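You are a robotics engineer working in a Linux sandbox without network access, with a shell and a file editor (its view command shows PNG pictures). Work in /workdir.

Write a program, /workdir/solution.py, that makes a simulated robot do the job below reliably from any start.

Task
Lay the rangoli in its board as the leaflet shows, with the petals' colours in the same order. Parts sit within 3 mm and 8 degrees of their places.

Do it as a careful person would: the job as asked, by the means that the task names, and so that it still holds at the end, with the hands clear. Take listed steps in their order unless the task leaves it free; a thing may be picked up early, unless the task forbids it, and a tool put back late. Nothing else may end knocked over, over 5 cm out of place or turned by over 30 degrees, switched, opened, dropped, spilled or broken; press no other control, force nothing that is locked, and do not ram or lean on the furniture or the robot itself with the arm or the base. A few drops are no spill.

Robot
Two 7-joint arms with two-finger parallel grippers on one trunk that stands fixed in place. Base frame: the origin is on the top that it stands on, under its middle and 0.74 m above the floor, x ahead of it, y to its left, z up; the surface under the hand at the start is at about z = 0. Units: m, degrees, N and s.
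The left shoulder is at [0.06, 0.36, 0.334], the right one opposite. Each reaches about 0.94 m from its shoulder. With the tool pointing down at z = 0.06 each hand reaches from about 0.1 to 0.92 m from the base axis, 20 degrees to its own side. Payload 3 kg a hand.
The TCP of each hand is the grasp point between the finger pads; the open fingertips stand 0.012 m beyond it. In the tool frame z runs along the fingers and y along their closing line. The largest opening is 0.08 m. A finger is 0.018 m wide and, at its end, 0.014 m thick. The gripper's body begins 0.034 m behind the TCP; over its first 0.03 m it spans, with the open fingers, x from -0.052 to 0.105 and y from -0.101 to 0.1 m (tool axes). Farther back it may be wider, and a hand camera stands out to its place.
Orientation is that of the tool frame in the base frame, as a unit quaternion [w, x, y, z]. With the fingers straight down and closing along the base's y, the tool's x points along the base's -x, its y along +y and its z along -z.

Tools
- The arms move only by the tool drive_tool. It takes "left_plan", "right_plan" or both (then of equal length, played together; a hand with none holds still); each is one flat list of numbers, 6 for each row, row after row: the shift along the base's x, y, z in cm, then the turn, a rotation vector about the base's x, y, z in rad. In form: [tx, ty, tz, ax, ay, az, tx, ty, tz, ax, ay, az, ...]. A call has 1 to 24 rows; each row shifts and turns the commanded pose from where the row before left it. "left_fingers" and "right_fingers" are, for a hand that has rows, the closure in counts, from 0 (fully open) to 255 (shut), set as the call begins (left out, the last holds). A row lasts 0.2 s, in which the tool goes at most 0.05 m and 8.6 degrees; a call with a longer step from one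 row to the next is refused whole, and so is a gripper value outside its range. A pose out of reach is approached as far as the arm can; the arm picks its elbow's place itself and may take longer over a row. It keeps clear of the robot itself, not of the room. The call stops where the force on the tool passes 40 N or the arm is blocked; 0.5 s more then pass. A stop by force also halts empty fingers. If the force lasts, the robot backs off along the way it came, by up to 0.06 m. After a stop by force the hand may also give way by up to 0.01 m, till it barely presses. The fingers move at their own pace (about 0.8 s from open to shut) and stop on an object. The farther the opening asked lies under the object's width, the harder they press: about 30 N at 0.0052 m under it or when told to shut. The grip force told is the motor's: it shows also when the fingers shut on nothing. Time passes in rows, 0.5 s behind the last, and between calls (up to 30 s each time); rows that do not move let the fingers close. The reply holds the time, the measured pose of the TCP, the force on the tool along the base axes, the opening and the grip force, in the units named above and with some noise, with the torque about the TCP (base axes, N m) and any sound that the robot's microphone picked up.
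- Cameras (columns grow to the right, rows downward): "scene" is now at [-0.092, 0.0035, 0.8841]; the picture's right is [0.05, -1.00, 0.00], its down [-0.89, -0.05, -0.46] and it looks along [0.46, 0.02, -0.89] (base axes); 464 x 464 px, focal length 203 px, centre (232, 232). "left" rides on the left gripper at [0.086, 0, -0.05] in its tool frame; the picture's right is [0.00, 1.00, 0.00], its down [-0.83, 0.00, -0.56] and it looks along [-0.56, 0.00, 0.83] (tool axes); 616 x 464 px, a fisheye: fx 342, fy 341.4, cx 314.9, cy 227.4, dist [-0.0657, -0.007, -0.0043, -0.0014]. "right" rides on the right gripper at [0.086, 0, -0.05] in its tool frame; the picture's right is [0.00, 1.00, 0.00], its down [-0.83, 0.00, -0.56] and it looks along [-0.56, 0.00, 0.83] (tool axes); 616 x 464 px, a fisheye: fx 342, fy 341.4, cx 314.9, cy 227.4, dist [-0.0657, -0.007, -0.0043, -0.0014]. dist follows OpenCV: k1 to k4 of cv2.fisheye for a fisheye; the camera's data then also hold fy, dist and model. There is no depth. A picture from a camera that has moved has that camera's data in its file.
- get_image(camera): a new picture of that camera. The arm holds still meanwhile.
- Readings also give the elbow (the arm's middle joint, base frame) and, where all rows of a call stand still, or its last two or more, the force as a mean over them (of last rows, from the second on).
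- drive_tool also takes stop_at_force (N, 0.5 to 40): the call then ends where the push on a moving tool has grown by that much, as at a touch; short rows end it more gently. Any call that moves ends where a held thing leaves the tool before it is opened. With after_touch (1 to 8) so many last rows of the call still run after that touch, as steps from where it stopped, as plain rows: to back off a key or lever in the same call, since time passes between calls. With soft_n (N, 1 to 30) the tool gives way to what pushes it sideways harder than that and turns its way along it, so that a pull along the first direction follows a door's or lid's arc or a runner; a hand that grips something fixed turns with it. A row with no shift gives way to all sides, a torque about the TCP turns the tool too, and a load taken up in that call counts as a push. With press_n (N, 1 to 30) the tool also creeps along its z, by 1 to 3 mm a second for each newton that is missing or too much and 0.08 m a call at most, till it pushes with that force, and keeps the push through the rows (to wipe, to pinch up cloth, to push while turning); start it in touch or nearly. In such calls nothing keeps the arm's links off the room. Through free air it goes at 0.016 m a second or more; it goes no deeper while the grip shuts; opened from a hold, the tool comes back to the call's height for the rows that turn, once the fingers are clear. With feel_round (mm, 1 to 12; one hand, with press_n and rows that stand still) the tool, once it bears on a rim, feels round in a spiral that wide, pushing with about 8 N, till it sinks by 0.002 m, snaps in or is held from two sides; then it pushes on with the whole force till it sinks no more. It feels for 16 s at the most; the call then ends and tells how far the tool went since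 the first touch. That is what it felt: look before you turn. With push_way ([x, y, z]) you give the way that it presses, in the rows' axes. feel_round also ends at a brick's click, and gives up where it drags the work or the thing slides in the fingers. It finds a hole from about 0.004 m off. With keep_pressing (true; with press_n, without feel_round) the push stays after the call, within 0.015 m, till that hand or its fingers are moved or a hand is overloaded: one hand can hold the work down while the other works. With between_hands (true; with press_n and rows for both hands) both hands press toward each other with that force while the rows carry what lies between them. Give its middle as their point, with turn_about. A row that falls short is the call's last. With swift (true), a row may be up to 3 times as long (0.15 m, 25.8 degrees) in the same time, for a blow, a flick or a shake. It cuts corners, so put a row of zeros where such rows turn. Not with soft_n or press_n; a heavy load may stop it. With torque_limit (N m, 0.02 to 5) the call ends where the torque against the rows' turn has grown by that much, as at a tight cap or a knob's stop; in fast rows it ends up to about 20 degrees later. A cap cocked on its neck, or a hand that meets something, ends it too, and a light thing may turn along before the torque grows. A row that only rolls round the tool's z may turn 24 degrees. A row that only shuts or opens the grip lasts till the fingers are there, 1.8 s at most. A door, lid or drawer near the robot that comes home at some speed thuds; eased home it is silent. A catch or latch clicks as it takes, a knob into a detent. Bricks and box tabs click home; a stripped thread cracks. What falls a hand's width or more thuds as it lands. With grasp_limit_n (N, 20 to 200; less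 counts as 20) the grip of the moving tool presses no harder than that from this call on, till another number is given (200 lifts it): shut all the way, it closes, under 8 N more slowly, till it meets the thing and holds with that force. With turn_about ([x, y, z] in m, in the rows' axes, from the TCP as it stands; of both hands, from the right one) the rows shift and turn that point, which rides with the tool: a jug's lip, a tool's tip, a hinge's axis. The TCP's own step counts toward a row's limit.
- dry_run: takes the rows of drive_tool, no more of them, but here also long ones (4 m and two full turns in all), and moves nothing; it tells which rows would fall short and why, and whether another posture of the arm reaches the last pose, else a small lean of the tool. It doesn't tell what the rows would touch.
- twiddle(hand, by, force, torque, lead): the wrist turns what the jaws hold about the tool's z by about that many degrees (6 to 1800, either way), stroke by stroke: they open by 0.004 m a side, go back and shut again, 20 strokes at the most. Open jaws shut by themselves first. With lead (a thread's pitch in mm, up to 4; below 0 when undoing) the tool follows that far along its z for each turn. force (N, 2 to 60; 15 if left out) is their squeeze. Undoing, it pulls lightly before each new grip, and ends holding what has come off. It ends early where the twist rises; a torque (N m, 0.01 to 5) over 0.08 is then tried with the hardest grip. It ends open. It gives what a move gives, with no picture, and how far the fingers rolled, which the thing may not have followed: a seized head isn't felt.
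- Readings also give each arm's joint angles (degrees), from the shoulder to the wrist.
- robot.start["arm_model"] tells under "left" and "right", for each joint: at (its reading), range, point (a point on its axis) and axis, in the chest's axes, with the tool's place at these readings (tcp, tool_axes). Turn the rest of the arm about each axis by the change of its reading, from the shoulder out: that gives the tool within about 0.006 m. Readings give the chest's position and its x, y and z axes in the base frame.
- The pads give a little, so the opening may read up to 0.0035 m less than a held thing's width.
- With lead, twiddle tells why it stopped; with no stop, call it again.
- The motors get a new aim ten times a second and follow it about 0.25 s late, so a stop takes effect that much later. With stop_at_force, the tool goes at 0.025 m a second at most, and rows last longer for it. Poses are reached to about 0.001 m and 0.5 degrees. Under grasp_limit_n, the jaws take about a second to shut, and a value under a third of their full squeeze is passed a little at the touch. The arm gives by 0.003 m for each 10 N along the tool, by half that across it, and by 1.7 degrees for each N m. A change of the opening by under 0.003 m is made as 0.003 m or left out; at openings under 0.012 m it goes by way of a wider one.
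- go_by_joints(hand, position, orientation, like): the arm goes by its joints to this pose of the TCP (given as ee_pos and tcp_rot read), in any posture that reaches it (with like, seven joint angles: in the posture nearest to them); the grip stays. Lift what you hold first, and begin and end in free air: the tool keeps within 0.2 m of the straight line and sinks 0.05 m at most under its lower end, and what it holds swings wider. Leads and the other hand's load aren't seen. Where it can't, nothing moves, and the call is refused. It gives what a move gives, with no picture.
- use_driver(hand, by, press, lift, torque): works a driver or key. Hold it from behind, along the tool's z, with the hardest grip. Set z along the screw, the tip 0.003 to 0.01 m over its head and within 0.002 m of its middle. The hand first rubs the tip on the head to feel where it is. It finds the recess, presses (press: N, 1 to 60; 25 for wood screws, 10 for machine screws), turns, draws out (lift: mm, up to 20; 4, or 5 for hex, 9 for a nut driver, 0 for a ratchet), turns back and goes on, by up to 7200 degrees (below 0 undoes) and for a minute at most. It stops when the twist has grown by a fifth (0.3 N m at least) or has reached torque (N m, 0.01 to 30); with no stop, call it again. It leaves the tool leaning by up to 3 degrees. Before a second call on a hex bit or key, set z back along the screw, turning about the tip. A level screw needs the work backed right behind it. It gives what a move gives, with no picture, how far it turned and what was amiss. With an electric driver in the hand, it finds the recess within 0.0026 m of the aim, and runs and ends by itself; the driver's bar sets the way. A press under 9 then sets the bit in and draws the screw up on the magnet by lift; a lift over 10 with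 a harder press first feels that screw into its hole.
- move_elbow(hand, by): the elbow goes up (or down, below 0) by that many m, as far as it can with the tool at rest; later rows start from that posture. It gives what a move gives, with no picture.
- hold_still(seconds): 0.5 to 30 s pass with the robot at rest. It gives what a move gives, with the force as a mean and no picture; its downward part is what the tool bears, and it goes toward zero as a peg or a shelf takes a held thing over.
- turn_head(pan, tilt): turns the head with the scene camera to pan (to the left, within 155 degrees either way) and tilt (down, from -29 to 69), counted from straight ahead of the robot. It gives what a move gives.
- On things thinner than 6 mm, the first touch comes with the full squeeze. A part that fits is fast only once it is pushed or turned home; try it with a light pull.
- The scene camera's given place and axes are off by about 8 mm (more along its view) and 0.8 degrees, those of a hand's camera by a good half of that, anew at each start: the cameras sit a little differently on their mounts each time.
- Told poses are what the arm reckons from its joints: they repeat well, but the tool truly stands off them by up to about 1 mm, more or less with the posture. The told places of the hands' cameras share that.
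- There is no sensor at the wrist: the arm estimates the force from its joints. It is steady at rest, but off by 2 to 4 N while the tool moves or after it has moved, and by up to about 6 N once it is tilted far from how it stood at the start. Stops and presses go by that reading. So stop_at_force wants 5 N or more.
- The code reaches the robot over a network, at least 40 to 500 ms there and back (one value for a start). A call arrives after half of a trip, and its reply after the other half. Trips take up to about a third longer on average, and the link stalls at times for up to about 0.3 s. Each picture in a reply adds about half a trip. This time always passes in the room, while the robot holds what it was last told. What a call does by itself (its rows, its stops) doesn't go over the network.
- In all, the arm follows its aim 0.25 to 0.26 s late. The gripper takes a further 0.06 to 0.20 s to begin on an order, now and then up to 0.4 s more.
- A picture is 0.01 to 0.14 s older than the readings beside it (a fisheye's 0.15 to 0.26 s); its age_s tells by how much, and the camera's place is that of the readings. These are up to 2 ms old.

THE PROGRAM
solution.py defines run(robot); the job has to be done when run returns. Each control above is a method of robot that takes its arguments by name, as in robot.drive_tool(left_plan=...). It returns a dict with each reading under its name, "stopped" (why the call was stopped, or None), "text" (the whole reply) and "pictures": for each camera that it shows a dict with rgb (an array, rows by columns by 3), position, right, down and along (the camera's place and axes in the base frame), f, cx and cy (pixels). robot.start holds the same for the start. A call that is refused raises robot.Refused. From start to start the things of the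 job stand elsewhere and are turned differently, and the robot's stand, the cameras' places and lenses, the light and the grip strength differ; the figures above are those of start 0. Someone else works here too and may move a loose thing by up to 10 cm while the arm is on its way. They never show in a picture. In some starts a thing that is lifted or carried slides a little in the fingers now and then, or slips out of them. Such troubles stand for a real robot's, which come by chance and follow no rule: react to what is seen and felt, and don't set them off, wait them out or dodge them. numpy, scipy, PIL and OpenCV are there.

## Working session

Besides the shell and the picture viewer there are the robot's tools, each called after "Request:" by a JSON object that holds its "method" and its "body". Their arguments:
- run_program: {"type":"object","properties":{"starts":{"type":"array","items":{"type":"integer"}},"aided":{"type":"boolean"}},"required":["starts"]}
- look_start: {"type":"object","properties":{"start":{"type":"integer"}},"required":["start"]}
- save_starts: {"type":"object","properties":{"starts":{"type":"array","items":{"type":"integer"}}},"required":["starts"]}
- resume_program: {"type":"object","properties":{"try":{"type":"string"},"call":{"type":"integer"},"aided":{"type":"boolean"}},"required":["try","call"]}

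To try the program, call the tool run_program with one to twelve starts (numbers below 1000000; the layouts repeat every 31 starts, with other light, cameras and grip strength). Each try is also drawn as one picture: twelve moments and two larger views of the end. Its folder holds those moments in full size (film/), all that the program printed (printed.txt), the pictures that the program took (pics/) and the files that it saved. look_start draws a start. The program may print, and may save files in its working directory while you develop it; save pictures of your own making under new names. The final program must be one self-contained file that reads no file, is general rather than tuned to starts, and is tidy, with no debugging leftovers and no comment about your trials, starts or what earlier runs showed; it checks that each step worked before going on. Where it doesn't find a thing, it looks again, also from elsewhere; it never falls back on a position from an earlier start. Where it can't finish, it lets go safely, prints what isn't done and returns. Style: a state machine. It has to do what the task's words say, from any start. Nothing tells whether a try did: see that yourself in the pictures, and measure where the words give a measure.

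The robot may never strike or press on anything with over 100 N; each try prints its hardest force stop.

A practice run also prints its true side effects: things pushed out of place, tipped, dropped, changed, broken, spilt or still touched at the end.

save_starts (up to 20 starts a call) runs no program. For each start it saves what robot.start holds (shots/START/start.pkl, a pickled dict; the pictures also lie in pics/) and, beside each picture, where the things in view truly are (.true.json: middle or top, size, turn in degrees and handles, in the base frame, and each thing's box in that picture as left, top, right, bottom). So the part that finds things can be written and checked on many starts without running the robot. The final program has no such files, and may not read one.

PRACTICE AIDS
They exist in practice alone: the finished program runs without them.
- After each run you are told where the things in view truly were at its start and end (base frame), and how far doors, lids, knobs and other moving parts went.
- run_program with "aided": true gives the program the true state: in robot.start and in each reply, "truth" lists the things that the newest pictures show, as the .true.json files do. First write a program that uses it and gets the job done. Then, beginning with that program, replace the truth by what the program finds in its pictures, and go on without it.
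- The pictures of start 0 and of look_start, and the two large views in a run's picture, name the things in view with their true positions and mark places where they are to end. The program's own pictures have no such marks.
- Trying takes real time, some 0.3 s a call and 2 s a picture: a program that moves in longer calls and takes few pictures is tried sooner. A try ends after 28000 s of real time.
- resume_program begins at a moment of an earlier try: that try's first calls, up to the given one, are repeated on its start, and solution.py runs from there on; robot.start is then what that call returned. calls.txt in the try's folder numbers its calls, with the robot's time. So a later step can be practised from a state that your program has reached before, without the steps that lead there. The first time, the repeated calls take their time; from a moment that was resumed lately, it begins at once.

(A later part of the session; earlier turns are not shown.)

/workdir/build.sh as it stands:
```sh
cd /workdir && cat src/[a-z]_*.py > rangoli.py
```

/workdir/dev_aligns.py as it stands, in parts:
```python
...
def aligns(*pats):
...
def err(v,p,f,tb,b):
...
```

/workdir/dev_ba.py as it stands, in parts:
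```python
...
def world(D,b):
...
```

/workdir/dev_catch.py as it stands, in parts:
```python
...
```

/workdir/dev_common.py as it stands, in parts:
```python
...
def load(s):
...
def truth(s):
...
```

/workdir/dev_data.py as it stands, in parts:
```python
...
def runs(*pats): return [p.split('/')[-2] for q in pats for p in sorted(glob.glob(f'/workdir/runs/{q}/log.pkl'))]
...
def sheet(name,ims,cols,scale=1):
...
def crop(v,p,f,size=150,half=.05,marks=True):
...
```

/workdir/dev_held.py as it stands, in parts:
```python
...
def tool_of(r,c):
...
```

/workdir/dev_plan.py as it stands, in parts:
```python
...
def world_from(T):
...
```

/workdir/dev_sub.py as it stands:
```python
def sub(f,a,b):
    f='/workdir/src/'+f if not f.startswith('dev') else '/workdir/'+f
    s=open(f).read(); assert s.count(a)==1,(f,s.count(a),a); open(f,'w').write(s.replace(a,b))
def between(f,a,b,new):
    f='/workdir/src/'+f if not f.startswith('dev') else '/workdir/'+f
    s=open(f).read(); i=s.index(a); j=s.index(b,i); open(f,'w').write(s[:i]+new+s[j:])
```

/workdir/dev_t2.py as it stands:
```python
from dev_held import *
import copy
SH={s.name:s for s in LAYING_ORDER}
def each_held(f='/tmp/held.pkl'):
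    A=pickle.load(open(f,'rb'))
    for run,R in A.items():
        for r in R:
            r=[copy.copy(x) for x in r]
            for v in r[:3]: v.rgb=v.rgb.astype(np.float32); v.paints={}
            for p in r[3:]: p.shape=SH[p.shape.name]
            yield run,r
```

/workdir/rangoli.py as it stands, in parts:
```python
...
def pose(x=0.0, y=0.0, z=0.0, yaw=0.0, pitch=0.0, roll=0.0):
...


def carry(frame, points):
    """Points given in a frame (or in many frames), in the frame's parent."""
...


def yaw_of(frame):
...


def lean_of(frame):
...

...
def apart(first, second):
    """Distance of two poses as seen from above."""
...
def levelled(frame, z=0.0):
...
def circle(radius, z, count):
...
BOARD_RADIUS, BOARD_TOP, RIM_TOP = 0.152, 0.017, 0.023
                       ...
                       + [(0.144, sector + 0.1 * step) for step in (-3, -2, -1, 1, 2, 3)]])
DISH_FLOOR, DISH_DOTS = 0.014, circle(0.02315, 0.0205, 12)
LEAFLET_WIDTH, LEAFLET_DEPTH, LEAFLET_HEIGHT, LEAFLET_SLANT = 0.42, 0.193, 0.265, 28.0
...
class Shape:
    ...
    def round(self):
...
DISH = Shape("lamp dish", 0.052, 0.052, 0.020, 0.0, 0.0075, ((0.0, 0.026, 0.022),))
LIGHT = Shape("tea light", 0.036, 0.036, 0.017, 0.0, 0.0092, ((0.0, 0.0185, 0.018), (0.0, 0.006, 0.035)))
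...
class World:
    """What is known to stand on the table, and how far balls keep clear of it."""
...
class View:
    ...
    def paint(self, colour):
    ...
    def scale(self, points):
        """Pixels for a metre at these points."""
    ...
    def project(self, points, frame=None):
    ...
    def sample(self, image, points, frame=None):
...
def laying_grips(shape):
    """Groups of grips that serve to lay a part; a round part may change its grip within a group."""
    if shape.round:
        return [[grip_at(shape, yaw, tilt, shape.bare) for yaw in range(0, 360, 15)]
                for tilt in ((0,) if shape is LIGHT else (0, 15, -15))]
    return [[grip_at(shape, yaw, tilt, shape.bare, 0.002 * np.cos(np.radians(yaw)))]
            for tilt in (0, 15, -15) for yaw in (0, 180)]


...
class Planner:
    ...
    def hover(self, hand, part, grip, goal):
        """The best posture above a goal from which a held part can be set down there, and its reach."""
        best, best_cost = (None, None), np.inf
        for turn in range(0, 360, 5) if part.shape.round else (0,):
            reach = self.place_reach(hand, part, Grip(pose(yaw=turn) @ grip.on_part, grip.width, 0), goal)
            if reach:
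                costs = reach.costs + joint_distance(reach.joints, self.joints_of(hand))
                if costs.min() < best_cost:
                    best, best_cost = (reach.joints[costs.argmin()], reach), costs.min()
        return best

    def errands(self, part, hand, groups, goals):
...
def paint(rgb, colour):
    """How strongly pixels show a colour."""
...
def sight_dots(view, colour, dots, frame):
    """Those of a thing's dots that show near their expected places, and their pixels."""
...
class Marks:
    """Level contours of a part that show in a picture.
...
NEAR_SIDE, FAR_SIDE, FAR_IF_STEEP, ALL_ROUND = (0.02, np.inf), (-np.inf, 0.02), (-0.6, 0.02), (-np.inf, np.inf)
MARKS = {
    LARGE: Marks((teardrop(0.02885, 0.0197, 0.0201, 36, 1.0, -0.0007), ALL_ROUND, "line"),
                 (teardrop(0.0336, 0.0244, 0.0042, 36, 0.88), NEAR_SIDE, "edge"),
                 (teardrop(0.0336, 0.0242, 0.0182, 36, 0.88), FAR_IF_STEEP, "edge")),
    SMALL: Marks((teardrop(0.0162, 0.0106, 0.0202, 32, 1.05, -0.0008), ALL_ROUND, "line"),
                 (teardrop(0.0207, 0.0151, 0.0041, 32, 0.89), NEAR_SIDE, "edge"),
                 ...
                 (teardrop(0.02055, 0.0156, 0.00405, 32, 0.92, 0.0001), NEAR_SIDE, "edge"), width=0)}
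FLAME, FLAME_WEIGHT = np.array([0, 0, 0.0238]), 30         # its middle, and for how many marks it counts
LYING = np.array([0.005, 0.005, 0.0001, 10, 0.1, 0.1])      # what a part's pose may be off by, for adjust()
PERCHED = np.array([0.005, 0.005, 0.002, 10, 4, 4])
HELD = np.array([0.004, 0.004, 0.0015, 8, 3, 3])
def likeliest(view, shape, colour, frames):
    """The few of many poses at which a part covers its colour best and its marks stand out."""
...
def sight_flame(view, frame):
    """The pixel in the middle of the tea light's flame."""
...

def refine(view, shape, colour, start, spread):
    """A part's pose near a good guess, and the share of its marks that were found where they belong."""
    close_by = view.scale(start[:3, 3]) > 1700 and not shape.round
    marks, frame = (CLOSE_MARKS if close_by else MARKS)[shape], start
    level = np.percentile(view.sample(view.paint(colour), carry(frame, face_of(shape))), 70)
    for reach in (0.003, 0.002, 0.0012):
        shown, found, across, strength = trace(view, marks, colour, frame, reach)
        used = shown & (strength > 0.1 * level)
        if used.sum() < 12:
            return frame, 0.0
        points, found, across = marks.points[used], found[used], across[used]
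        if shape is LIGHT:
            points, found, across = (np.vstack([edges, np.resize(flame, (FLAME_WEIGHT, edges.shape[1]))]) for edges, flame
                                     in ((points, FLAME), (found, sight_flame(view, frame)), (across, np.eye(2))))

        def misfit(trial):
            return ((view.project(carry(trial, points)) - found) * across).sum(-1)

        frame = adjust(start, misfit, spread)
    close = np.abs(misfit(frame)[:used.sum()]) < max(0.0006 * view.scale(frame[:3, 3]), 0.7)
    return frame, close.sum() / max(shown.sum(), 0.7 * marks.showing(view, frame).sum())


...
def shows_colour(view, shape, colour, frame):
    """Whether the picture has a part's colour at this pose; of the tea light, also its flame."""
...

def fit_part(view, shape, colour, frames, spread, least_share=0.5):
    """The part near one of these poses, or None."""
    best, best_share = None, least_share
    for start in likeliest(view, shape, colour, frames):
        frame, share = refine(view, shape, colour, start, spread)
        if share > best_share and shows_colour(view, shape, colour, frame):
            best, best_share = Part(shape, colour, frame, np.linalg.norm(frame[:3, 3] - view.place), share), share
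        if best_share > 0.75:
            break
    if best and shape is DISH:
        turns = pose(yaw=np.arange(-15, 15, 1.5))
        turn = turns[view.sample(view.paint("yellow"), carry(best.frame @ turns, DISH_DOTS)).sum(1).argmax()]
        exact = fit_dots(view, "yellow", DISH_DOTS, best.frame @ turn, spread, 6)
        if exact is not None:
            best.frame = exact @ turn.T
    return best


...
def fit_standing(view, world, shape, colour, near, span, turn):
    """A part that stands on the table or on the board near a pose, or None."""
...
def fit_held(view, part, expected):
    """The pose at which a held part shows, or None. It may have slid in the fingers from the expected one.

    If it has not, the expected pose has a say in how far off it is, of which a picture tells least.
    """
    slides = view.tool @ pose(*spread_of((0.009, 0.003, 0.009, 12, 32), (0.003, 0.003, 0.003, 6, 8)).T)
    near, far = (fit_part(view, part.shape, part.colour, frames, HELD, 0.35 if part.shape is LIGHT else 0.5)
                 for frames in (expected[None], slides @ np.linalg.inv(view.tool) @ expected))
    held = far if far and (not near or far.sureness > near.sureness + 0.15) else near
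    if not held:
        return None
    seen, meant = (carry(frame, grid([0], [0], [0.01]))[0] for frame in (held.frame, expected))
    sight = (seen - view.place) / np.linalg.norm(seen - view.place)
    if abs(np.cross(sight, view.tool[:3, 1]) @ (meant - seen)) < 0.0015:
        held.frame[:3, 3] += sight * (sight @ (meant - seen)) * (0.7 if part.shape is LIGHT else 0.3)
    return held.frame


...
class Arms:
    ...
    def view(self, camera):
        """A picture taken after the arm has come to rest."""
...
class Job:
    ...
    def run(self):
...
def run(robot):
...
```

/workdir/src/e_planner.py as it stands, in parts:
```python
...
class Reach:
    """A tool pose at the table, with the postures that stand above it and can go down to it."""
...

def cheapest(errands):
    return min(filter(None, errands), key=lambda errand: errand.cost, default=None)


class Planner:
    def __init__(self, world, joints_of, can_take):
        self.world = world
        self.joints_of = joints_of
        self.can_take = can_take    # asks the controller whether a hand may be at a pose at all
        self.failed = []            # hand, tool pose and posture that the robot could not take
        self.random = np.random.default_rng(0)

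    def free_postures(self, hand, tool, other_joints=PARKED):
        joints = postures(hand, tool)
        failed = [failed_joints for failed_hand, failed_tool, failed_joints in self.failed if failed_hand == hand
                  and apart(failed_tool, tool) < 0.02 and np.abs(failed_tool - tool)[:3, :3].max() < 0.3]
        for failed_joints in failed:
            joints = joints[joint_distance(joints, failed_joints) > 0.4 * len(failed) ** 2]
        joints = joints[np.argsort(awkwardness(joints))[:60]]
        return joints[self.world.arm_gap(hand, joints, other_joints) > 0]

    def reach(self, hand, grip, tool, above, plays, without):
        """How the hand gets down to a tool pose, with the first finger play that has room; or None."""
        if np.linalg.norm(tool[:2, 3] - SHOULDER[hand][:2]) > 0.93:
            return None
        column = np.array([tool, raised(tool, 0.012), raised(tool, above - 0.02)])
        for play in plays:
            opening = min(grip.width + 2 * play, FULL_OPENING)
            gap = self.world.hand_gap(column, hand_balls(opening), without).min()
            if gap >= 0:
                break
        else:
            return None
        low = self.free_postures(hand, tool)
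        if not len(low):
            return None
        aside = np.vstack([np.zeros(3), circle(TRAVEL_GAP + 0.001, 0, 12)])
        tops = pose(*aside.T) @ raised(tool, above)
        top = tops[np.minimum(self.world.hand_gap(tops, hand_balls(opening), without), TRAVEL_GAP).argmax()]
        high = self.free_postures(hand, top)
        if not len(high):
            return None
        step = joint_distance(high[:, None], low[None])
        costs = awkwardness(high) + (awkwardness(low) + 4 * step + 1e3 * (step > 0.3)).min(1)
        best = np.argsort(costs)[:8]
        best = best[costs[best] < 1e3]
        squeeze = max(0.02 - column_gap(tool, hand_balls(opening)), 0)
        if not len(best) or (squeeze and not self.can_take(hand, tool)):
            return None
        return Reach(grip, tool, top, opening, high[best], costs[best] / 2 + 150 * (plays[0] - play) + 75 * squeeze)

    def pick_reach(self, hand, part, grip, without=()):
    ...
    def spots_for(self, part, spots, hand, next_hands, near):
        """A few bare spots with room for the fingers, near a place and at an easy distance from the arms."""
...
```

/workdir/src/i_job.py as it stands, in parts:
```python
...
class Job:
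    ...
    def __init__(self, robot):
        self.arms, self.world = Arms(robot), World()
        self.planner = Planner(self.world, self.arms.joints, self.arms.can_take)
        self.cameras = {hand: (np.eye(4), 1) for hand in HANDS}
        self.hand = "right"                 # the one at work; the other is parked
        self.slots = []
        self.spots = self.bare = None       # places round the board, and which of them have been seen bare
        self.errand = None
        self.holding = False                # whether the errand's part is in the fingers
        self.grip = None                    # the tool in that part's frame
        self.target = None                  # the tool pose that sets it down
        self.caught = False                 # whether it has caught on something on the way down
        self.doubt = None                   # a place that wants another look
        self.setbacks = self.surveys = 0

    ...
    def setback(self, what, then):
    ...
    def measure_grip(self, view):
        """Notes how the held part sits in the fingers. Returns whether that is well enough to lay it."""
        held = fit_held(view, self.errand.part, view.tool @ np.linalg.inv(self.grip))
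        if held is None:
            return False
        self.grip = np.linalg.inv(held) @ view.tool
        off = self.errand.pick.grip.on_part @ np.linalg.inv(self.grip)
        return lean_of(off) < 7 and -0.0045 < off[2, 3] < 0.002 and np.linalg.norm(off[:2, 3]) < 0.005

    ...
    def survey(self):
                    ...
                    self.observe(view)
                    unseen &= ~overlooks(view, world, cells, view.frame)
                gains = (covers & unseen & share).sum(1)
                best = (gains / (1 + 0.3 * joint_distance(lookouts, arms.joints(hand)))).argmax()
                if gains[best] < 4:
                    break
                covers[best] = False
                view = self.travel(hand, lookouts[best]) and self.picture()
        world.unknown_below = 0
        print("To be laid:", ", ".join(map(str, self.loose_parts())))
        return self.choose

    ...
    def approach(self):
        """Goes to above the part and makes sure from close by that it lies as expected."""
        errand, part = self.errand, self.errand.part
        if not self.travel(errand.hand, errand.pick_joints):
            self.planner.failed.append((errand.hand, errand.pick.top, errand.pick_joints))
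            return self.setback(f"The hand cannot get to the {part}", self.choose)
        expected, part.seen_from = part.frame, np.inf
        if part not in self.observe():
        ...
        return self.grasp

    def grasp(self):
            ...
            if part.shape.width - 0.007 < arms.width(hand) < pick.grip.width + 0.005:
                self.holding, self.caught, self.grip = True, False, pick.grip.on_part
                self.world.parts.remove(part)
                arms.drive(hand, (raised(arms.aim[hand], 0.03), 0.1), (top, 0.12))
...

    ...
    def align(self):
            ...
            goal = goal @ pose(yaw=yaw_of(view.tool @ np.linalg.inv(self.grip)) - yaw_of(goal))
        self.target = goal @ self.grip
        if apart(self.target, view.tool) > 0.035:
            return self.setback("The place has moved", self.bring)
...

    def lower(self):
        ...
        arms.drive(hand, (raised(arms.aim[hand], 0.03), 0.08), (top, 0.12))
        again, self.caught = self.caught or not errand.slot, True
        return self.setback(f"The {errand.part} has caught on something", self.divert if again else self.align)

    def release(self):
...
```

View /workdir/pics/t.png

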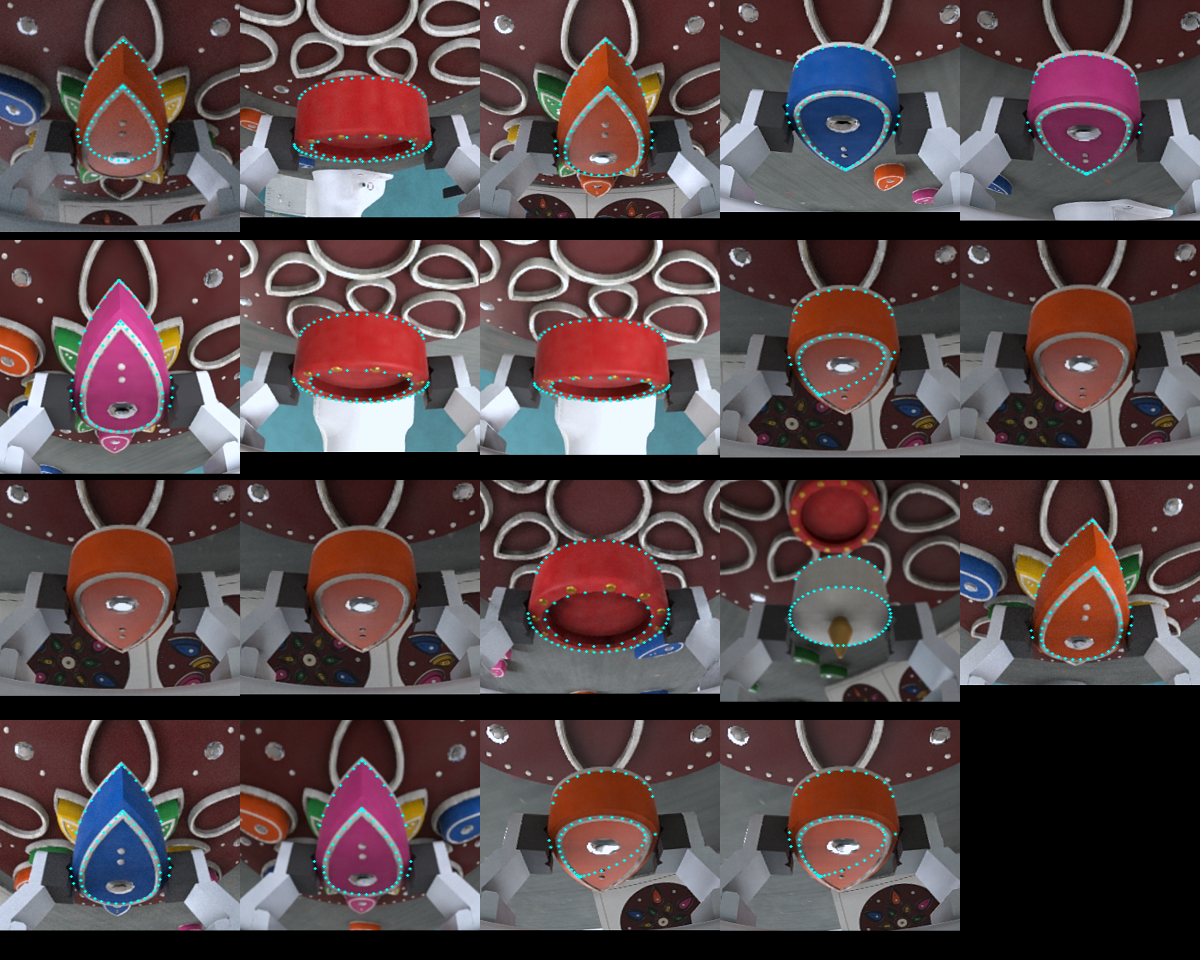

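```bash
cd /workdir; cat > dev_t.py <<'E'
from dev_aligns import *
np.set_printoptions(precision=1,suppress=True,linewidth=200,sign=' ',floatmode='fixed')
for v,p,exp,tb,b in aligns('016*'):
    if p.shape is DISH:
        ax=levelled(v.tool)[:3,:3]
        f=fit_held(v,p,exp); f0,sh=refine(v,DISH,'red',exp,HELD); b=b@pose(yaw=-60*round((yaw_of(b)-yaw_of(tb))/60))
        print(v.run[4:],v.i,'t',round(180-lean_of(v.tool)),'board',(b-tb)[:3,3]@ax*1000,'lean %.1f'%lean_of(b),'blind',err(v,p,exp,tb,None)[:3],'edges',err(v,p,f0,tb,None)[:3],'%.2f %.1f'%(sh,lean_of(f0)),'fit',err(v,p,f,tb,None)[:3],'%.1f'%lean_of(f))
    elif p.colour=='orange' and v.i<340 and v.run[9:] in('28','0','8'):
        f0,sh=refine(v,p.shape,p.colour,exp,HELD); print(v.run,v.i,'orange share %.2f'%sh,err(v,p,f0,tb,b),shows_colour(v,p.shape,p.colour,f0))
L=pickle.load(open('runs/016_start10/log.pkl','rb'))
for n,kw,r in L[70:73]:
    if isinstance(r,dict) and r.get('truth'): print([t for t in (r['truth']['things'] if isinstance(r['truth'],dict) else r['truth']) if 'dish' in t['name']][:1]); break
E
OMP_NUM_THREADS=1 python dev_t.py; grep -A9 "red lamp dish \[" runs/016_start10/out.txt | head -24 | cut -c1-150;  grep -A12 "red lamp dish \[" runs/016_start23/out.txt | head -14 | cut -c1-150
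```

```text
start0 63 t 15 board [ 0.1  0.3  0.1] lean 0.0 blind [ 0.0 -0.4  0.1] edges [ 0.5  0.1  1.0] 0.73 2.0 fit [-0.2 -0.0  0.7] 0.4
016_start0 205 orange share 0.97 [ 0.1 -0.6  0.7  0.2] False
016_start0 221 orange share 0.99 [-0.2 -0.7 -0.2  0.1] False
016_start0 236 orange share 0.93 [-0.1  0.3 -0.6 -0.1] True
start10 65 t 15 board [ 0.6 -1.2 -0.1] lean 0.1 blind [-0.3 -0.7 -0.4] edges [-2.5 -1.1 -1.2] 0.41 1.4 fit [-0.8 -0.9  0.4] 0.4
start10 71 t 15 board [ 0.5 -1.3 -0.2] lean 0.1 blind [-1.0 -0.6  1.2] edges [-1.1 -0.8  1.7] 0.70 2.4 fit [-0.9 -0.8  2.6] 3.0
start10 91 t 0 board [-0.0 -1.2  0.3] lean 0.1 blind [-0.4  0.5 -0.1] edges [-0.3 -1.0  0.3] 0.84 0.8 fit [-0.6 -1.1  0.7] 0.7
start12 66 t 0 board [-0.0 -0.6 -0.0] lean 0.0 blind [-0.2 -0.6  0.2] edges [-0.2 -0.8  0.4] 0.66 0.9 fit [-1.2 -0.7  0.2] 0.9
start13 98 t 15 board [-0.6  1.2 -0.0] lean 0.1 blind [-1.0 -0.1 10.9] edges [  2.3   0.3  14.0] 0.02 8.7 fit [-0.5  0.8  1.5] 0.7
start13 118 t 0 board [-0.8 -0.7  0.1] lean 0.0 blind [-1.4 -0.7  0.0] edges [-0.9 -1.2  0.4] 0.82 1.1 fit [-1.4 -1.1  0.9] 0.4
start18 64 t 15 board [ 0.3  0.3 -0.2] lean 0.0 blind [ 0.9 -0.6  0.6] edges [ 1.0 -0.2  0.8] 0.70 0.7 fit [ 0.9 -0.0  1.0] 0.0
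start2 62 t 15 board [ 1.1 -1.6 -0.0] lean 0.1 blind [ 0.1 -0.4 -0.5] edges [ 0.5 -1.3  0.0] 0.73 0.2 fit [ 0.1 -1.2  0.0] 0.4
start23 99 t 15 board [ 0.5 -1.1  0.1] lean 0.1 blind [-0.7  0.7  0.7] edges [-1.7 -0.0  0.7] 0.84 3.1 fit [-1.8 -0.2  1.5] 2.2
start23 105 t 15 board [ 0.6 -0.9 -0.0] lean 0.1 blind [-1.6 -0.2  2.3] edges [-0.8 -0.3  2.1] 0.84 2.1 fit [-1.3 -0.6  2.5] 3.0
start23 128 t 0 board [-1.2 -0.3  0.2] lean 0.1 blind [-2.7  0.6  0.1] edges [-0.9 -0.4  1.0] 0.87 0.2 fit [-1.8 -0.6  1.0] 0.2
start28 103 t 15 board [ 0.8  1.0  0.2] lean 0.1 blind [-0.8  1.0  0.5] edges [ 1.3  1.1  1.2] 0.77 0.5 fit [-0.1  0.8  1.0] 0.3
016_start28 291 orange share 0.92 [-0.5  0.3  0.5 -0.6] False
016_start28 307 orange share 0.92 [-0.5  1.1  0.0 -1.0] False
016_start28 323 orange share 0.91 [-0.7  1.0 -0.0 -0.3] False
016_start28 339 orange share 0.91 [-0.9  0.7  0.0 -0.4] False
start3 58 t 0 board [ 1.4  0.1 -0.1] lean 0.1 blind [-1.8 -0.1  0.9] edges [-0.1  0.9  0.9] 0.87 0.2 fit [-1.0  0.7  0.8] 0.7
start6 64 t 0 board [ 0.6 -0.0  0.3] lean 0.0 blind [-0.6 -0.3 -0.2] edges [ 1.0 -0.7  1.1] 0.78 0.3 fit [-0.2 -0.4  0.5] 0.7
start7 63 t 0 board [ 0.1 -0.5  0.1] lean 0.1 blind [-1.7 -0.1  0.4] edges [-0.5 -0.4  1.1] 0.71 0.5 fit [-1.4 -0.2  0.8] 0.1
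start8 83 t 15 board [-0.4 -1.9 -0.0] lean 0.0 blind [-0.7 -0.2  0.6] edges [-0.7 -1.0  0.7] 0.73 0.6 fit [-1.0 -0.9  0.8] 0.1
016_start8 303 orange share 0.94 [-0.6 -0.2  0.6 -0.1] False
016_start8 319 orange share 0.95 [-0.9 -0.4  0.4 -0.1] False
016_start8 335 orange share 0.94 [-0.5 -0.2  0.5 -0.1] True
[{'name': 'lamp dish', 'centre': [0.374, -0.157, 0.09], 'size': [0.052, 0.052, 0.02], 'yaw': -127.0, 'tilt': 3, 'foot_top_z': [0.078, 0.101]}]
[54] 108s red lamp dish [ 0.225 -0.396] left -> red lamp dish in the middle tilt 15 [ 52.  65.  36.  67. -22.  52. -67.]
     seen-true [-0.1 -0.6  0. ] 
     held-true [-1.8  0.6 -0.7]  lean 1.8 target-nominal [-0.8 -0.9 -0. ]
   STOPPED drive_tool stopped in row 11 (left hand): the force on the tool changed by as much as 
The red lamp dish has caught on something
     down [ 0.1  1.1 61.9] [-1.4, -1.3, -0.4]
     held-true [-1.   0.1  2.5]  lean 3.0 target-nominal [-0.9 -0.9 -0.2]
     SLID [1.4 0.6 1.7] [-1.6 -3.9  2.3]
   STOPPED drive_tool stopped in row 10 (left hand): the force on the tool changed by as much as 
The red lamp dish has caught on something
--
[83] 182s red lamp dish [0.235 0.016] left -> red lamp dish in the middle tilt 0 [  64.    9.   -1.  158.    0.   13. -176.]
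     seen-true [-0.8 -0.   0. ] 
     held-true [-1.1 -0.2  0.8]  lean 0.7 target-nominal [-1.1 -0.5  0.3]
     down [-0.1 -0.2  0.6] [0.0, -1.7, -0.3]
Laid: the red lamp dish in the middle
[97] 214s white tea light [ 0.546 -0.373] right -> white tea light in the middle tilt 0 [ -1.  19.  -0. 140.   0.  21. -46.]
   posture off by 9 [  43.    3.  -41.  114.  -11.   53. -108.] [34.2, 3.2, -31.4, 113.9, -11.8, 52.5, -107.1]
The white tea light is not where it was
[102] 222s white tea light [ 0.514 -0.32 ] right -> white tea light in the middle tilt 0 [  5.  16.   0. 145.  -0.  19. -40.]
     seen-true [ 0.7  0.5 -0. ] 
[84] 206s red lamp dish [ 0.072 -0.536] right -> red lamp dish in the middle tilt 15 [ -92.   15.  -17.  160. -147.  -23.   -1.]
     seen-true [0.8 0.4 0. ] 
   REFUSED go_by_joints right [ 0.373 -0.507  0.084] [ -28.    3.   -4.  163.  -61.   11. -106.] it found no way there; nothing moved
   posture off by 10 [ -28.    3.   -4.  163.  -61.   11. -106.] [-38.1, 2.9, 6.2, 163.2, -62.5, 11.5, -105.0]
     held-true [-1.9 -1.1  1.5]  lean 2.2 target-nominal [ 0.4 -0.2  0.1]
   STOPPED drive_tool stopped in row 11 (right hand): the force on the tool changed by as much as
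The red lamp dish has caught on something
     down [-0.5 -0.3 62.9] [1.0, 0.8, -0.8]
     held-true [-0.9 -0.8  2.4]  lean 3.0 target-nominal [0.4 0.1 0. ]
     SLID [-0.8 -2.  -0.6] [-2.2  2.2 -4.5]
   STOPPED drive_tool stopped in row 11 (right hand): the force on the tool changed by as much as
The red lamp dish has caught on something
     down [ 0.5 -0.3 63. ] [0.9, 0.8, 0.3]
--
```

```bash
cd /workdir; cat > /tmp/ed.py <<'E'
import sys; sys.path.insert(0,'/workdir')
from dev_sub import *
sub('g_parts.py','''def fit_part(view, shape, colour, frames, spread, least_share=0.5):
    """The part near one of these poses, or None."""
    best, best_share = None, least_share
    for start in likeliest(view, shape, colour, frames):
        frame, share = refine(view, shape, colour, start, spread)
        if share > best_share and shows_colour(view, shape, colour, frame):
''','''def fit_part(view, shape, colour, frames, spread):
    """The part near one of these poses, or None.

    In the fingers, where its kind is known, gloss may pale its top and the tea light's rim is faint.
    """
    held = spread is HELD
    best, best_share = None, 0.35 if held and shape is LIGHT else 0.5
    for start in likeliest(view, shape, colour, frames):
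        frame, share = refine(view, shape, colour, start, spread)
        if share > best_share and ((held and shape is not LIGHT) or shows_colour(view, shape, colour, frame)):
''')
sub('g_parts.py',''', HELD, 0.35 if part.shape is LIGHT else 0.5)''',''', HELD)''')
E
python /tmp/ed.py; sh build.sh; cat > dev_t.py <<'E'
from dev_aligns import *
import rangoli
np.set_printoptions(precision=1,suppress=True,linewidth=200,sign=' ',floatmode='fixed')
D=[x for x in aligns('016*','015*') if x[1].shape.round and x[4] is not None]
ims=[]
for v,p,exp,tb,b in D:
    if p.shape is DISH and v.run[:3]=='016' and len(ims)<8:
        f=fit_held(v,p,exp); size,half=400,.036
        c=v.project(carry(p.frame,np.array([[0,0,.01]])))[0]; k=size/(2*half*v.scale(p.frame[:3,3])); A=np.array([[k,0,size/2-k*c[0]],[0,k,size/2-k*c[1]]])
        im=crop(v,p,refine(v,DISH,'red',exp,HELD)[0],size,half); ims.append(im[70:330])
sheet('t.png',ims,4)
for z in(.0205,.021,.0215):
    rangoli.DISH_DOTS[:,2]=z; E=[];F=[]
    for v,p,exp,tb,b in D:
        if p.shape is DISH:
            f=fit_held(v,p,exp); E.append(err(v,p,f,tb,b))
        else:
            d=fit_part(v,DISH,'red',(b@pose(z=BOARD_TOP))[None],LYING)
            if d: F.append((d.frame-b)[:3,3]@levelled(v.tool)[:3,:3]*1000)
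    E=np.array(E); print(z,len(E),'median',np.median(E,0),'p68',np.percentile(np.abs(E),68,axis=0),'p95',np.percentile(np.abs(E),95,axis=0),'laid dish - board',len(F),np.median(F,0),np.std(F,0))
E
OMP_NUM_THREADS=1 python dev_t.py
```

```text
0.0205 31 median [-0.6 -0.1  0.8  0.0] p68 [ 0.9  0.4  1.0  0.0] p95 [ 2.1  0.7  2.3  0.0] laid dish - board 27 [-0.5  0.3 17.0] [ 0.6  0.6  0.0]
0.021 31 median [-0.5 -0.1  0.3  0.0] p68 [ 0.7  0.4  0.6  0.0] p95 [ 1.9  0.7  1.8  0.0] laid dish - board 27 [-0.2  0.3 17.0] [ 0.6  0.6  0.0]
0.0215 31 median [-0.4 -0.1 -0.1  0.0] p68 [ 0.7  0.4  0.5  0.0] p95 [ 1.7  0.7  1.4  0.0] laid dish - board 27 [  0.2   0.4  17.0] [ 0.7  0.6  0.0]
```

View /workdir/pics/t.png

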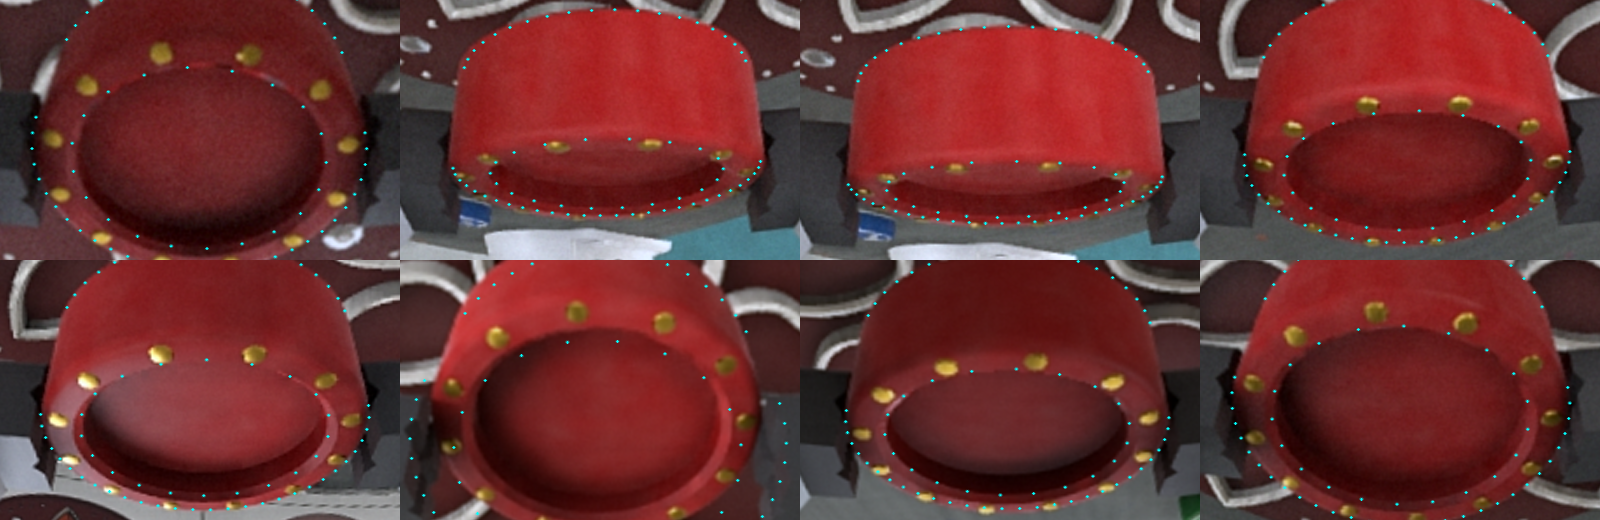

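```bash
cd /workdir; cp src/g_parts.py /tmp/g_before_joint.py; cat > /tmp/ed.py <<'E'
import sys; sys.path.insert(0,'/workdir')
from dev_sub import *
sub('g_parts.py','''FLAME, FLAME_WEIGHT = np.array([0, 0, 0.0238]), 30         # its middle, and for how many marks it counts
''','''FLAME = np.array([0, 0, 0.0238])
SPOT_WEIGHT = {LIGHT: 30, DISH: 6}                          # for how many marks the flame or a dot counts
''')
sub('g_parts.py','''def refine(view''','''def sight_spots(view, shape, frame):
    """The yellow spots of a round part that show, which are its flame or its dots, and their pixels."""
    if shape is LIGHT:
        return FLAME[None], sight_flame(view, frame)[None]
    turned = carry(pose(yaw=np.arange(-15, 15, 1.5)), DISH_DOTS)
    return sight_dots(view, "yellow", turned[view.sample(view.paint("yellow"), carry(frame, turned)).sum(1).argmax()], frame)


def refine(view''')
between('g_parts.py','''        if shape is LIGHT:
            points, found, across = (np.vstack''','''        def misfit(trial)''','''        if shape.round:
            spots, pixels = (np.repeat(rows, SPOT_WEIGHT[shape], 0) for rows in sight_spots(view, shape, frame))
            points, found = np.vstack([points, spots]), np.vstack([found, pixels])
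            across = np.vstack([across, np.resize(np.eye(2), pixels.shape)])

''')
between('g_parts.py','''    if best and shape is DISH:''','''    return best
''','')
sub('c_things.py','circle(0.02315, 0.0205, 12)','circle(0.02315, 0.0211, 12)')
E
python /tmp/ed.py; sh build.sh; cat > dev_t.py <<'E'
from dev_aligns import *
from dev_t2 import each_held
import rangoli
np.set_printoptions(precision=1,suppress=True,linewidth=200,sign=' ',floatmode='fixed')
D=[x for x in aligns('016*','015*') if x[1].shape.round and x[4] is not None]
A=[(r[0],r[6]) for run,r in each_held() if r[6].shape is DISH]
def ev(tag):
    E=[];F=[];G=[];S=[]
    for v,p,exp,tb,b in D:
        if p.shape is DISH:
            f=fit_held(v,p,exp)
            if f is None: print('none',v.run,v.i); continue
            E.append(np.r_[err(v,p,f,tb,b)[:3],lean_of(f)])
        else:
            d=fit_part(v,DISH,'red',(b@pose(z=BOARD_TOP))[None],LYING)
            if d: F.append((d.frame-b)[:3,3]@levelled(v.tool)[:3,:3]*1000)
    for a,p in A:
        d=fit_standing(a,world_from(a.truth) if world_from(a.truth).board is not None else W,DISH,'red',p.frame,.004,12)
        if d: G.append((d.frame-p.frame)[:3,3]@levelled(a.tool)[:3,:3]*1000); S.append(d.sureness)
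    E=np.array(E); print(tag,len(E),'med',np.median(E,0),'p68',np.percentile(np.abs(E),68,axis=0),'p95',np.percentile(np.abs(E),95,axis=0),'| laid',len(F),np.median(F,0)[:2],np.std(F,0)[:2],'| appr',len(G),len(A),np.median(G,0)[:2],np.std(G,0)[:2],'%.2f'%min(S))
W=World(); W.board=pose(5)
for wt in(2,6,14):
    rangoli.SPOT_WEIGHT[DISH]=wt; ev(wt)
rangoli.MARKS[DISH]=Marks((circle(0.0259, 0.0018, 48), NEAR_SIDE, "edge"), (circle(0.026, 0.0198, 48), FAR_SIDE, "edge"))
for wt in(6,14):
    rangoli.SPOT_WEIGHT[DISH]=wt; ev(('noinner',wt))
E
OMP_NUM_THREADS=1 python dev_t.py
```

```text
2 31 med [-0.3 -0.1  0.4  0.5] p68 [ 0.6  0.4  0.7  0.7] p95 [ 1.3  0.7  1.8  2.4] | laid 27 [-0.1  0.3] [ 0.7  0.6] | appr 19 19 [-0.2  0.4] [ 0.6  0.7] 0.79
6 31 med [-0.4 -0.1  0.4  0.4] p68 [ 0.5  0.4  0.6  0.6] p95 [ 1.2  0.7  1.8  2.4] | laid 27 [-0.1  0.3] [ 0.7  0.6] | appr 19 19 [-0.2  0.4] [ 0.6  0.7] 0.81
14 31 med [-0.4 -0.1  0.3  0.5] p68 [ 0.6  0.4  0.6  0.6] p95 [ 1.3  0.7  1.8  2.5] | laid 27 [-0.1  0.3] [ 0.7  0.6] | appr 19 19 [-0.2  0.4] [ 0.6  0.7] 0.81
('noinner', 6) 31 med [-0.4 -0.1  0.4  0.5] p68 [ 0.6  0.4  0.6  0.6] p95 [ 1.2  0.7  1.9  2.4] | laid 27 [-0.1  0.3] [ 0.7  0.6] | appr 19 19 [-0.2  0.4] [ 0.6  0.7] 0.90
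('noinner', 14) 31 med [-0.4 -0.1  0.3  0.5] p68 [ 0.6  0.4  0.6  0.6] p95 [ 1.3  0.6  1.8  2.5] | laid 27 [-0.1  0.3] [ 0.6  0.6] | appr 19 19 [-0.2  0.4] [ 0.6  0.7] 0.90
```

```bash
cd /workdir; python dev_catch.py '016*' | cut -c1-220; grep -A14 "white tea light \[" runs/016_start6/out.txt | head -16 | cut -c1-150; OMP_NUM_THREADS=1 python dev_aligns.py '016*' | tail -16
```

```text
start10 68 l red lamp dish tilt 13 short 2.2 z 40.5 [-1.0, 0.1, 0.2] row 11
start10 74 l red lamp dish tilt 18 short 4.5 z 40.7 [-0.2, -0.9, 0.1] row 10
start10 226 l green small petal tilt 1 short 2.6 z 39.9 [-1.5, -0.3, 0.8] row 11
start10 248 l orange large petal tilt 0 short 2.6 z 39.6 [-3.2, 1.1, 0.3] row 11
start13 103 r red lamp dish tilt 15 short 9.3 z 30.3 [-0.3, 0.6, -1.0] row 9 
start23 102 r red lamp dish tilt 13 short 3.4 z 40.6 [-0.5, 2.8, -0.4] row 11
start23 108 r red lamp dish tilt 18 short 2.8 z 39.6 [1.0, 1.9, 0.0] row 11
start6 85 l white tea light tilt 1 short 3.3 z 58.6 [-0.1, 0.5, 0.4] row 11
start6 91 l white tea light tilt 3 short 5.3 z 59.9 [-2.0, 0.8, 1.6] row 10
[74] 160s white tea light [ 0.151 -0.206] left -> white tea light in the middle tilt 0 [ 80.  29.   1. 122.  -1.  30.  -7.]
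     seen-true [ 0.7  0.1 -0. ] 
     held-true [-0.9  1.2  1.4]  lean 1.2 target-nominal [-1.4 -0.7  0. ]
     SLID [ 0.7  2.  -2.5] [0.2 0.3 1.3]
   STOPPED drive_tool stopped in row 11 (left hand): the force on the tool changed by as much as 
The white tea light has caught on something
     down [ 1.6  2.3 57.5] [-0.5, -0.9, -1.9]
     held-true [-0.3  0.1  3.5]  lean 3.0 target-nominal [-1.1 -1.   0. ]
     SLID [-0.1 -1.1 -0. ] [ 0.6  0.1 -4.1]
   STOPPED drive_tool stopped in row 10 (left hand): the force on the tool changed by as much as 
The white tea light has caught on something
     down [-0.   3.2 57.2] [1.3, 0.0, -2.0]
[93] 195s divert
   STOPPED drive_tool stopped in row 14 (left hand): the force on the tool changed by as much as 
     down [ 0.5 -0.5  4. ] [0.8, -0.3, -1.2]
--
016_start10 265 l orange large petal tilt 0 blind [-0.4 -1.7 -0.3 -0.5] fit [-0.7 -1.9  0.2 -0.1] lean 0.4 
016_start2 218 r blue large petal tilt 0 blind [-0.9  3.3  0.7  0.7] fit [-0.6  1.7  0.4  0.2] lean 0.4 
016_start2 233 r pink large petal tilt 0 blind [ 1.2  0.4  3.6  0.0] fit [ 0.8 -0.0  2.8 -0.3] lean 3.8 
016_start2 267 l pink large petal tilt 0 blind [ 2.1 -2.0  5.6 -1.9] fit [ 1.0 -0.5  4.7 -0.8] lean 6.3 
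016_start3 58 r red lamp dish tilt 0 blind [-3.2 -0.4  1.1  0.0] fit [-2.0  0.6  0.6  0.0] lean 0.4 
016_start6 88 l white tea light tilt 0 blind [-0.2  0.8  6.4  0.0] fit [-0.1  0.2  3.1  0.0] lean 3.3 
016_start6 258 r orange large petal tilt 0 blind [-0.3  0.9  3.9  3.6] fit [ 0.0 -0.5  2.5 -0.1] lean 4.2 
016_start6 286 r blue large petal tilt 0 blind [-0.1 -0.6  3.7  0.1] fit [-0.3 -1.1  3.1  0.0] lean 4.5 
016_start6 303 l pink large petal tilt 0 blind [-2.7 -1.1 -0.0 -1.6] fit [-1.7 -0.7 -0.1 -0.8] lean 0.4 
lamp dish 17 median [-0.4  0.1  0.4  0.0] p68 [ 0.7  0.4  0.6  0.0] p95 [ 1.4  0.7  2.1  0.0]
tea light 14 median [-0.3 -0.1  0.8  0.0] p68 [ 0.6  0.3  0.9  0.0] p95 [ 1.3  0.7  2.0  0.0]
small petal 74 median [-0.1 -0.1  0.0 -0.1] p68 [ 0.6  0.6  0.4  0.6] p95 [ 1.0  1.0  0.8  1.1]
large petal 76 median [-0.4 -0.1  0.1 -0.1] p68 [ 0.7  0.7  0.4  0.5] p95 [ 1.1  1.3  2.1  0.8]
```

```bash
cd /workdir; grep -c -E "slipped" runs/015_start*/out.txt | tr '\n' ' '; echo; for s in 23 13 3; do grep -B5 -A4 "slipped" runs/016_start$s/out.txt | grep -v -E "seen-true|down|^Laid|held-true" | cut -c1-170; done
```

```text
runs/015_start1/out.txt:1 runs/015_start11/out.txt:0 runs/015_start13/out.txt:2 runs/015_start16/out.txt:0 runs/015_start17/out.txt:0 runs/015_start18/out.txt:1 runs/015_start23/out.txt:0 runs/015_start25/out.txt:2 runs/015_start28/out.txt:0 runs/015_start4/out.txt:0 runs/015_start5/out.txt:0 runs/015_start9/out.txt:0 
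[254] 528s green small petal [ 0.262 -0.585] right -> [ 0.223 -0.05 ] tilt 15 [ -43.    3.   -6.  163.   19.   27. -164.]
   STOPPED drive_tool stopped in row 3 (right hand): the held thing left the tool; the commanded 
[262] 539s dropped
The green small petal has slipped out of the fingers
[264] 541s search
[266] 550s green small petal [ 0.252 -0.576] right -> green small petal at -120 degrees tilt 15 [ -69.    7.    8.  159. -135.    1.  -46.]
   posture off by 9 [-12.   1.  -3. 163.  10.  -2. -10.] [-20.5, 0.6, 4.7, 162.8, 8.1, -2.0, -8.0]
--
[338] 656s orange large petal [0.305 0.238] left -> orange large petal at -150 degrees tilt 0 [  59.   17.  -40.  151. -145.  -19. -164.]
   REFUSED go_by_joints left [ 0.416 -0.069  0.091] [  66.   24.  -19.  130.  -74.    9. -134.] it found no way there; nothing moved
   STOPPED go_by_joints stopped (left hand): the held thing left the tool; the commanded pose is no
[347] 669s dropped
The orange large petal has slipped out of the fingers
[349] 671s search
[351] 677s orange large petal [0.384 0.052] left -> orange large petal at -150 degrees tilt 0 [ 45.  15.   0. 147.  -0.  18.  89.]
[349] 652s blue large petal [0.175 0.041] left -> blue large petal at -90 degrees tilt 0 [ 70.   4.  -1. 167.   1.   9. -64.]
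   STOPPED go_by_joints stopped (left hand): the held thing left the tool; the commanded pose is no
   posture off by 63 [ 70.  46.  -0.  85.   0.  49. -55.] [68.1, 13.4, 0.9, 148.5, -1.1, 18.4, -60.6]
[357] 663s dropped
The blue large petal has slipped out of the fingers
[359] 664s search
[361] 668s blue large petal [ 0.237 -0.001] left -> blue large petal at -90 degrees tilt 0 [ 64.  11.  -1. 155.   1.  14. -82.]
[274] 485s blue large petal [0.244 0.337] right -> [0.385 0.19 ] tilt 0 [ 58.  53.  24.  81. -25.  50. -70.]
   STOPPED go_by_joints stopped (right hand): the held thing left the tool; the commanded pose is n
   posture off by 11 [ 60.  35.  -1. 104.   1.  41. -10.] [60.1, 38.6, 3.7, 100.0, -4.2, 42.3, -21.3]
[286] 504s dropped
The blue large petal has slipped out of the fingers
[288] 505s search
[294] 513s blue large petal [0.344 0.26 ] left -> blue large petal at -90 degrees tilt 0 [  47.   21.  -38.  145. -145.  -22.   74.]
   REFUSED go_by_joints left [ 0.503 -0.027  0.093] [ 59.  28. -21. 125. -70.   9.   8.] it found no way there; nothing moved
```

```bash
cd /workdir; cat > dev_slips.py <<'E'
from dev_held import *
np.set_printoptions(precision=3,suppress=True,linewidth=200)
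for run in runs(*sys.argv[1].split(',')):
    if 'slipped' not in open(f'runs/{run}/out.txt').read(): continue
    L=pickle.load(open(f'runs/{run}/log.pkl','rb')); b=world_from(truth(int(run.split('start')[1])%31)).board
    first=[i for i,(n,kw,r) in enumerate(L) if isinstance(r,dict) and r.get('tag')=='dropped' and not(isinstance(L[i-1][2],dict) and L[i-1][2].get('tag')=='dropped')]
    for i in first:
        j,h=[(j,h) for j,(n,kw,r) in enumerate(L[:i]) for h in HANDS if kw.get(h+'_fingers')==255][-1]
        g=tool_of(L[j][2],h); r=[r for n,kw,r in L[:i] if isinstance(r,dict) and h+'_ee_pos' in r][-1]; t=tool_of(r,h)
        T=[(r['truth']['things'] if isinstance(r['truth'],dict) else r['truth']) for n,kw,r in L[i:i+12] if isinstance(r,dict) and r.get('truth') and n=='get_image']
        c=[x for x in (T[0] if T else []) if any(k in x['name'] for k in('petal','dish','light'))]
        x=min(c,key=lambda x:np.linalg.norm(x['centre'][:2]-t[:2,3])) if c else {}
        print(run,i,'tool',t[:3,3],'from pick %.2f'%apart(t,g),'from board %.2f'%apart(t,b),x.get('name'),x.get('centre'),x.get('tilt'),r['tag'])
E
OMP_NUM_THREADS=1 python dev_slips.py '013*,015*,016*'
```

```text
015_start1 288 tool [0.376 0.591 0.067] from pick 0.00 from board 0.32 large pink petal [0.39, 0.622, 0.01] 0 bring
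015_start13 96 tool [ 0.22  -0.476  0.071] from pick 0.00 from board 0.28 lamp dish [0.223, -0.476, 0.01] 0 bring
015_start13 407 tool [0.265 0.115 0.071] from pick 0.00 from board 0.36 large pink petal [0.259, 0.119, 0.01] 0 bring
015_start18 116 tool [ 0.434 -0.527  0.07 ] from pick 0.00 from board 0.33 small yellow petal [0.426, -0.508, 0.01] 0 bring
015_start25 249 tool [0.154 0.732 0.071] from pick 0.00 from board 0.51 large blue petal [0.151, 0.734, 0.01] 0 bring
015_start25 314 tool [0.423 0.161 0.078] from pick 0.13 from board 0.13 large pink petal [0.378, 0.156, 0.027] 0 bring
016_start13 358 tool [ 0.216 -0.048  0.075] from pick 0.10 from board 0.23 large blue petal [0.236, 0.0, 0.01] 0 bring
016_start23 263 tool [ 0.262 -0.591  0.068] from pick 0.00 from board 0.35 small green petal [0.251, -0.575, 0.01] 0 bring
016_start23 348 tool [0.385 0.068 0.068] from pick 0.19 from board 0.32 large orange petal [0.384, 0.054, 0.01] 0 bring
016_start3 287 tool [0.355 0.233 0.088] from pick 0.16 from board 0.38 large blue petal [0.344, 0.26, 0.01] 0 bring
```

```bash
cd /workdir; cat > /tmp/ed.py <<'E'
import sys; sys.path.insert(0,'/workdir')
from dev_sub import *
sub('e_planner.py','''        self.random = ''','''        self.mishaps = []           # hand and tool pose with which a part could not be laid
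        self.random = ''')
sub('e_planner.py','''        failed = [failed_joints for failed_hand, failed_tool, failed_joints in self.failed if failed_hand == hand
                  and apart(failed_tool, tool) < 0.02 and np.abs(failed_tool - tool)[:3, :3].max() < 0.3]
''','''        failed = [posture for name, other, posture in self.failed if name == hand and alike(other, tool)]
''')
sub('e_planner.py','''def cheapest(errands):''','''def alike(first, second):
    return apart(first, second) < 0.02 and np.abs(first - second)[:3, :3].max() < 0.2


def cheapest(errands):''')
sub('e_planner.py','''        return Reach(grip, tool, top, opening, high[best], costs[best] / 2 + 150 * (plays[0] - play) + 75 * squeeze)
''','''        mishaps = sum(name == hand and alike(other, tool) for name, other in self.mishaps)
        extra = 150 * (plays[0] - play) + 75 * squeeze + 1.5 * mishaps
        return Reach(grip, tool, top, opening, high[best], costs[best] / 2 + extra)
''')
sub('i_job.py','''        self.caught = False                 # whether it has caught on something on the way down
''','''        self.catches = 0                    # how often it has caught on something on the way down
        self.shift = np.zeros(2)            # of its aim, away from where it has caught
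''')
sub('i_job.py','''                self.holding, self.caught, self.grip = True, False, pick.grip.on_part
''','''                self.holding, self.grip, self.catches, self.shift = True, pick.grip.on_part, 0, np.zeros(2)
''')
sub('i_job.py','''        held = fit_held(view, self.errand.part, view.tool @ np.linalg.inv(self.grip))
        if held is None:
            return False
''','''        expected = view.tool @ np.linalg.inv(self.grip)
        held = fit_held(view, self.errand.part, expected)
        if held is None:
            return False
        if self.catches:
            tipped = (held - expected)[:2, 2]           # a rim pushes up the side that meets it
            self.shift += 0.001 * tipped / max(np.linalg.norm(tipped), 0.04)
''')
sub('i_job.py','''        self.target = goal @ self.grip
''','''        self.target = pose(*self.shift) @ goal @ self.grip
''')
sub('i_job.py','''        again, self.caught = self.caught or not errand.slot, True
        return self.setback(f"The {errand.part} has caught on something", self.divert if again else self.align)
''','''        self.catches += 1
        return self.setback(f"The {errand.part} has caught on something",
                            self.align if errand.slot and self.catches < 3 else self.divert)
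''')
sub('i_job.py','''        errand, part = self.errand, self.errand.part
        spots = self.planner.spots_for(''','''        errand, part = self.errand, self.errand.part
        self.planner.mishaps.append((self.hand, errand.goal @ errand.pick.grip.on_part))
        spots = self.planner.spots_for(''')
sub('i_job.py','''        world.unknown_below = 0
''','''        world.unknown_below = 0
        self.planner.failed.clear()
''')
E
python /tmp/ed.py; sh build.sh; python -c "import rangoli"
```

```text
(no output)
```

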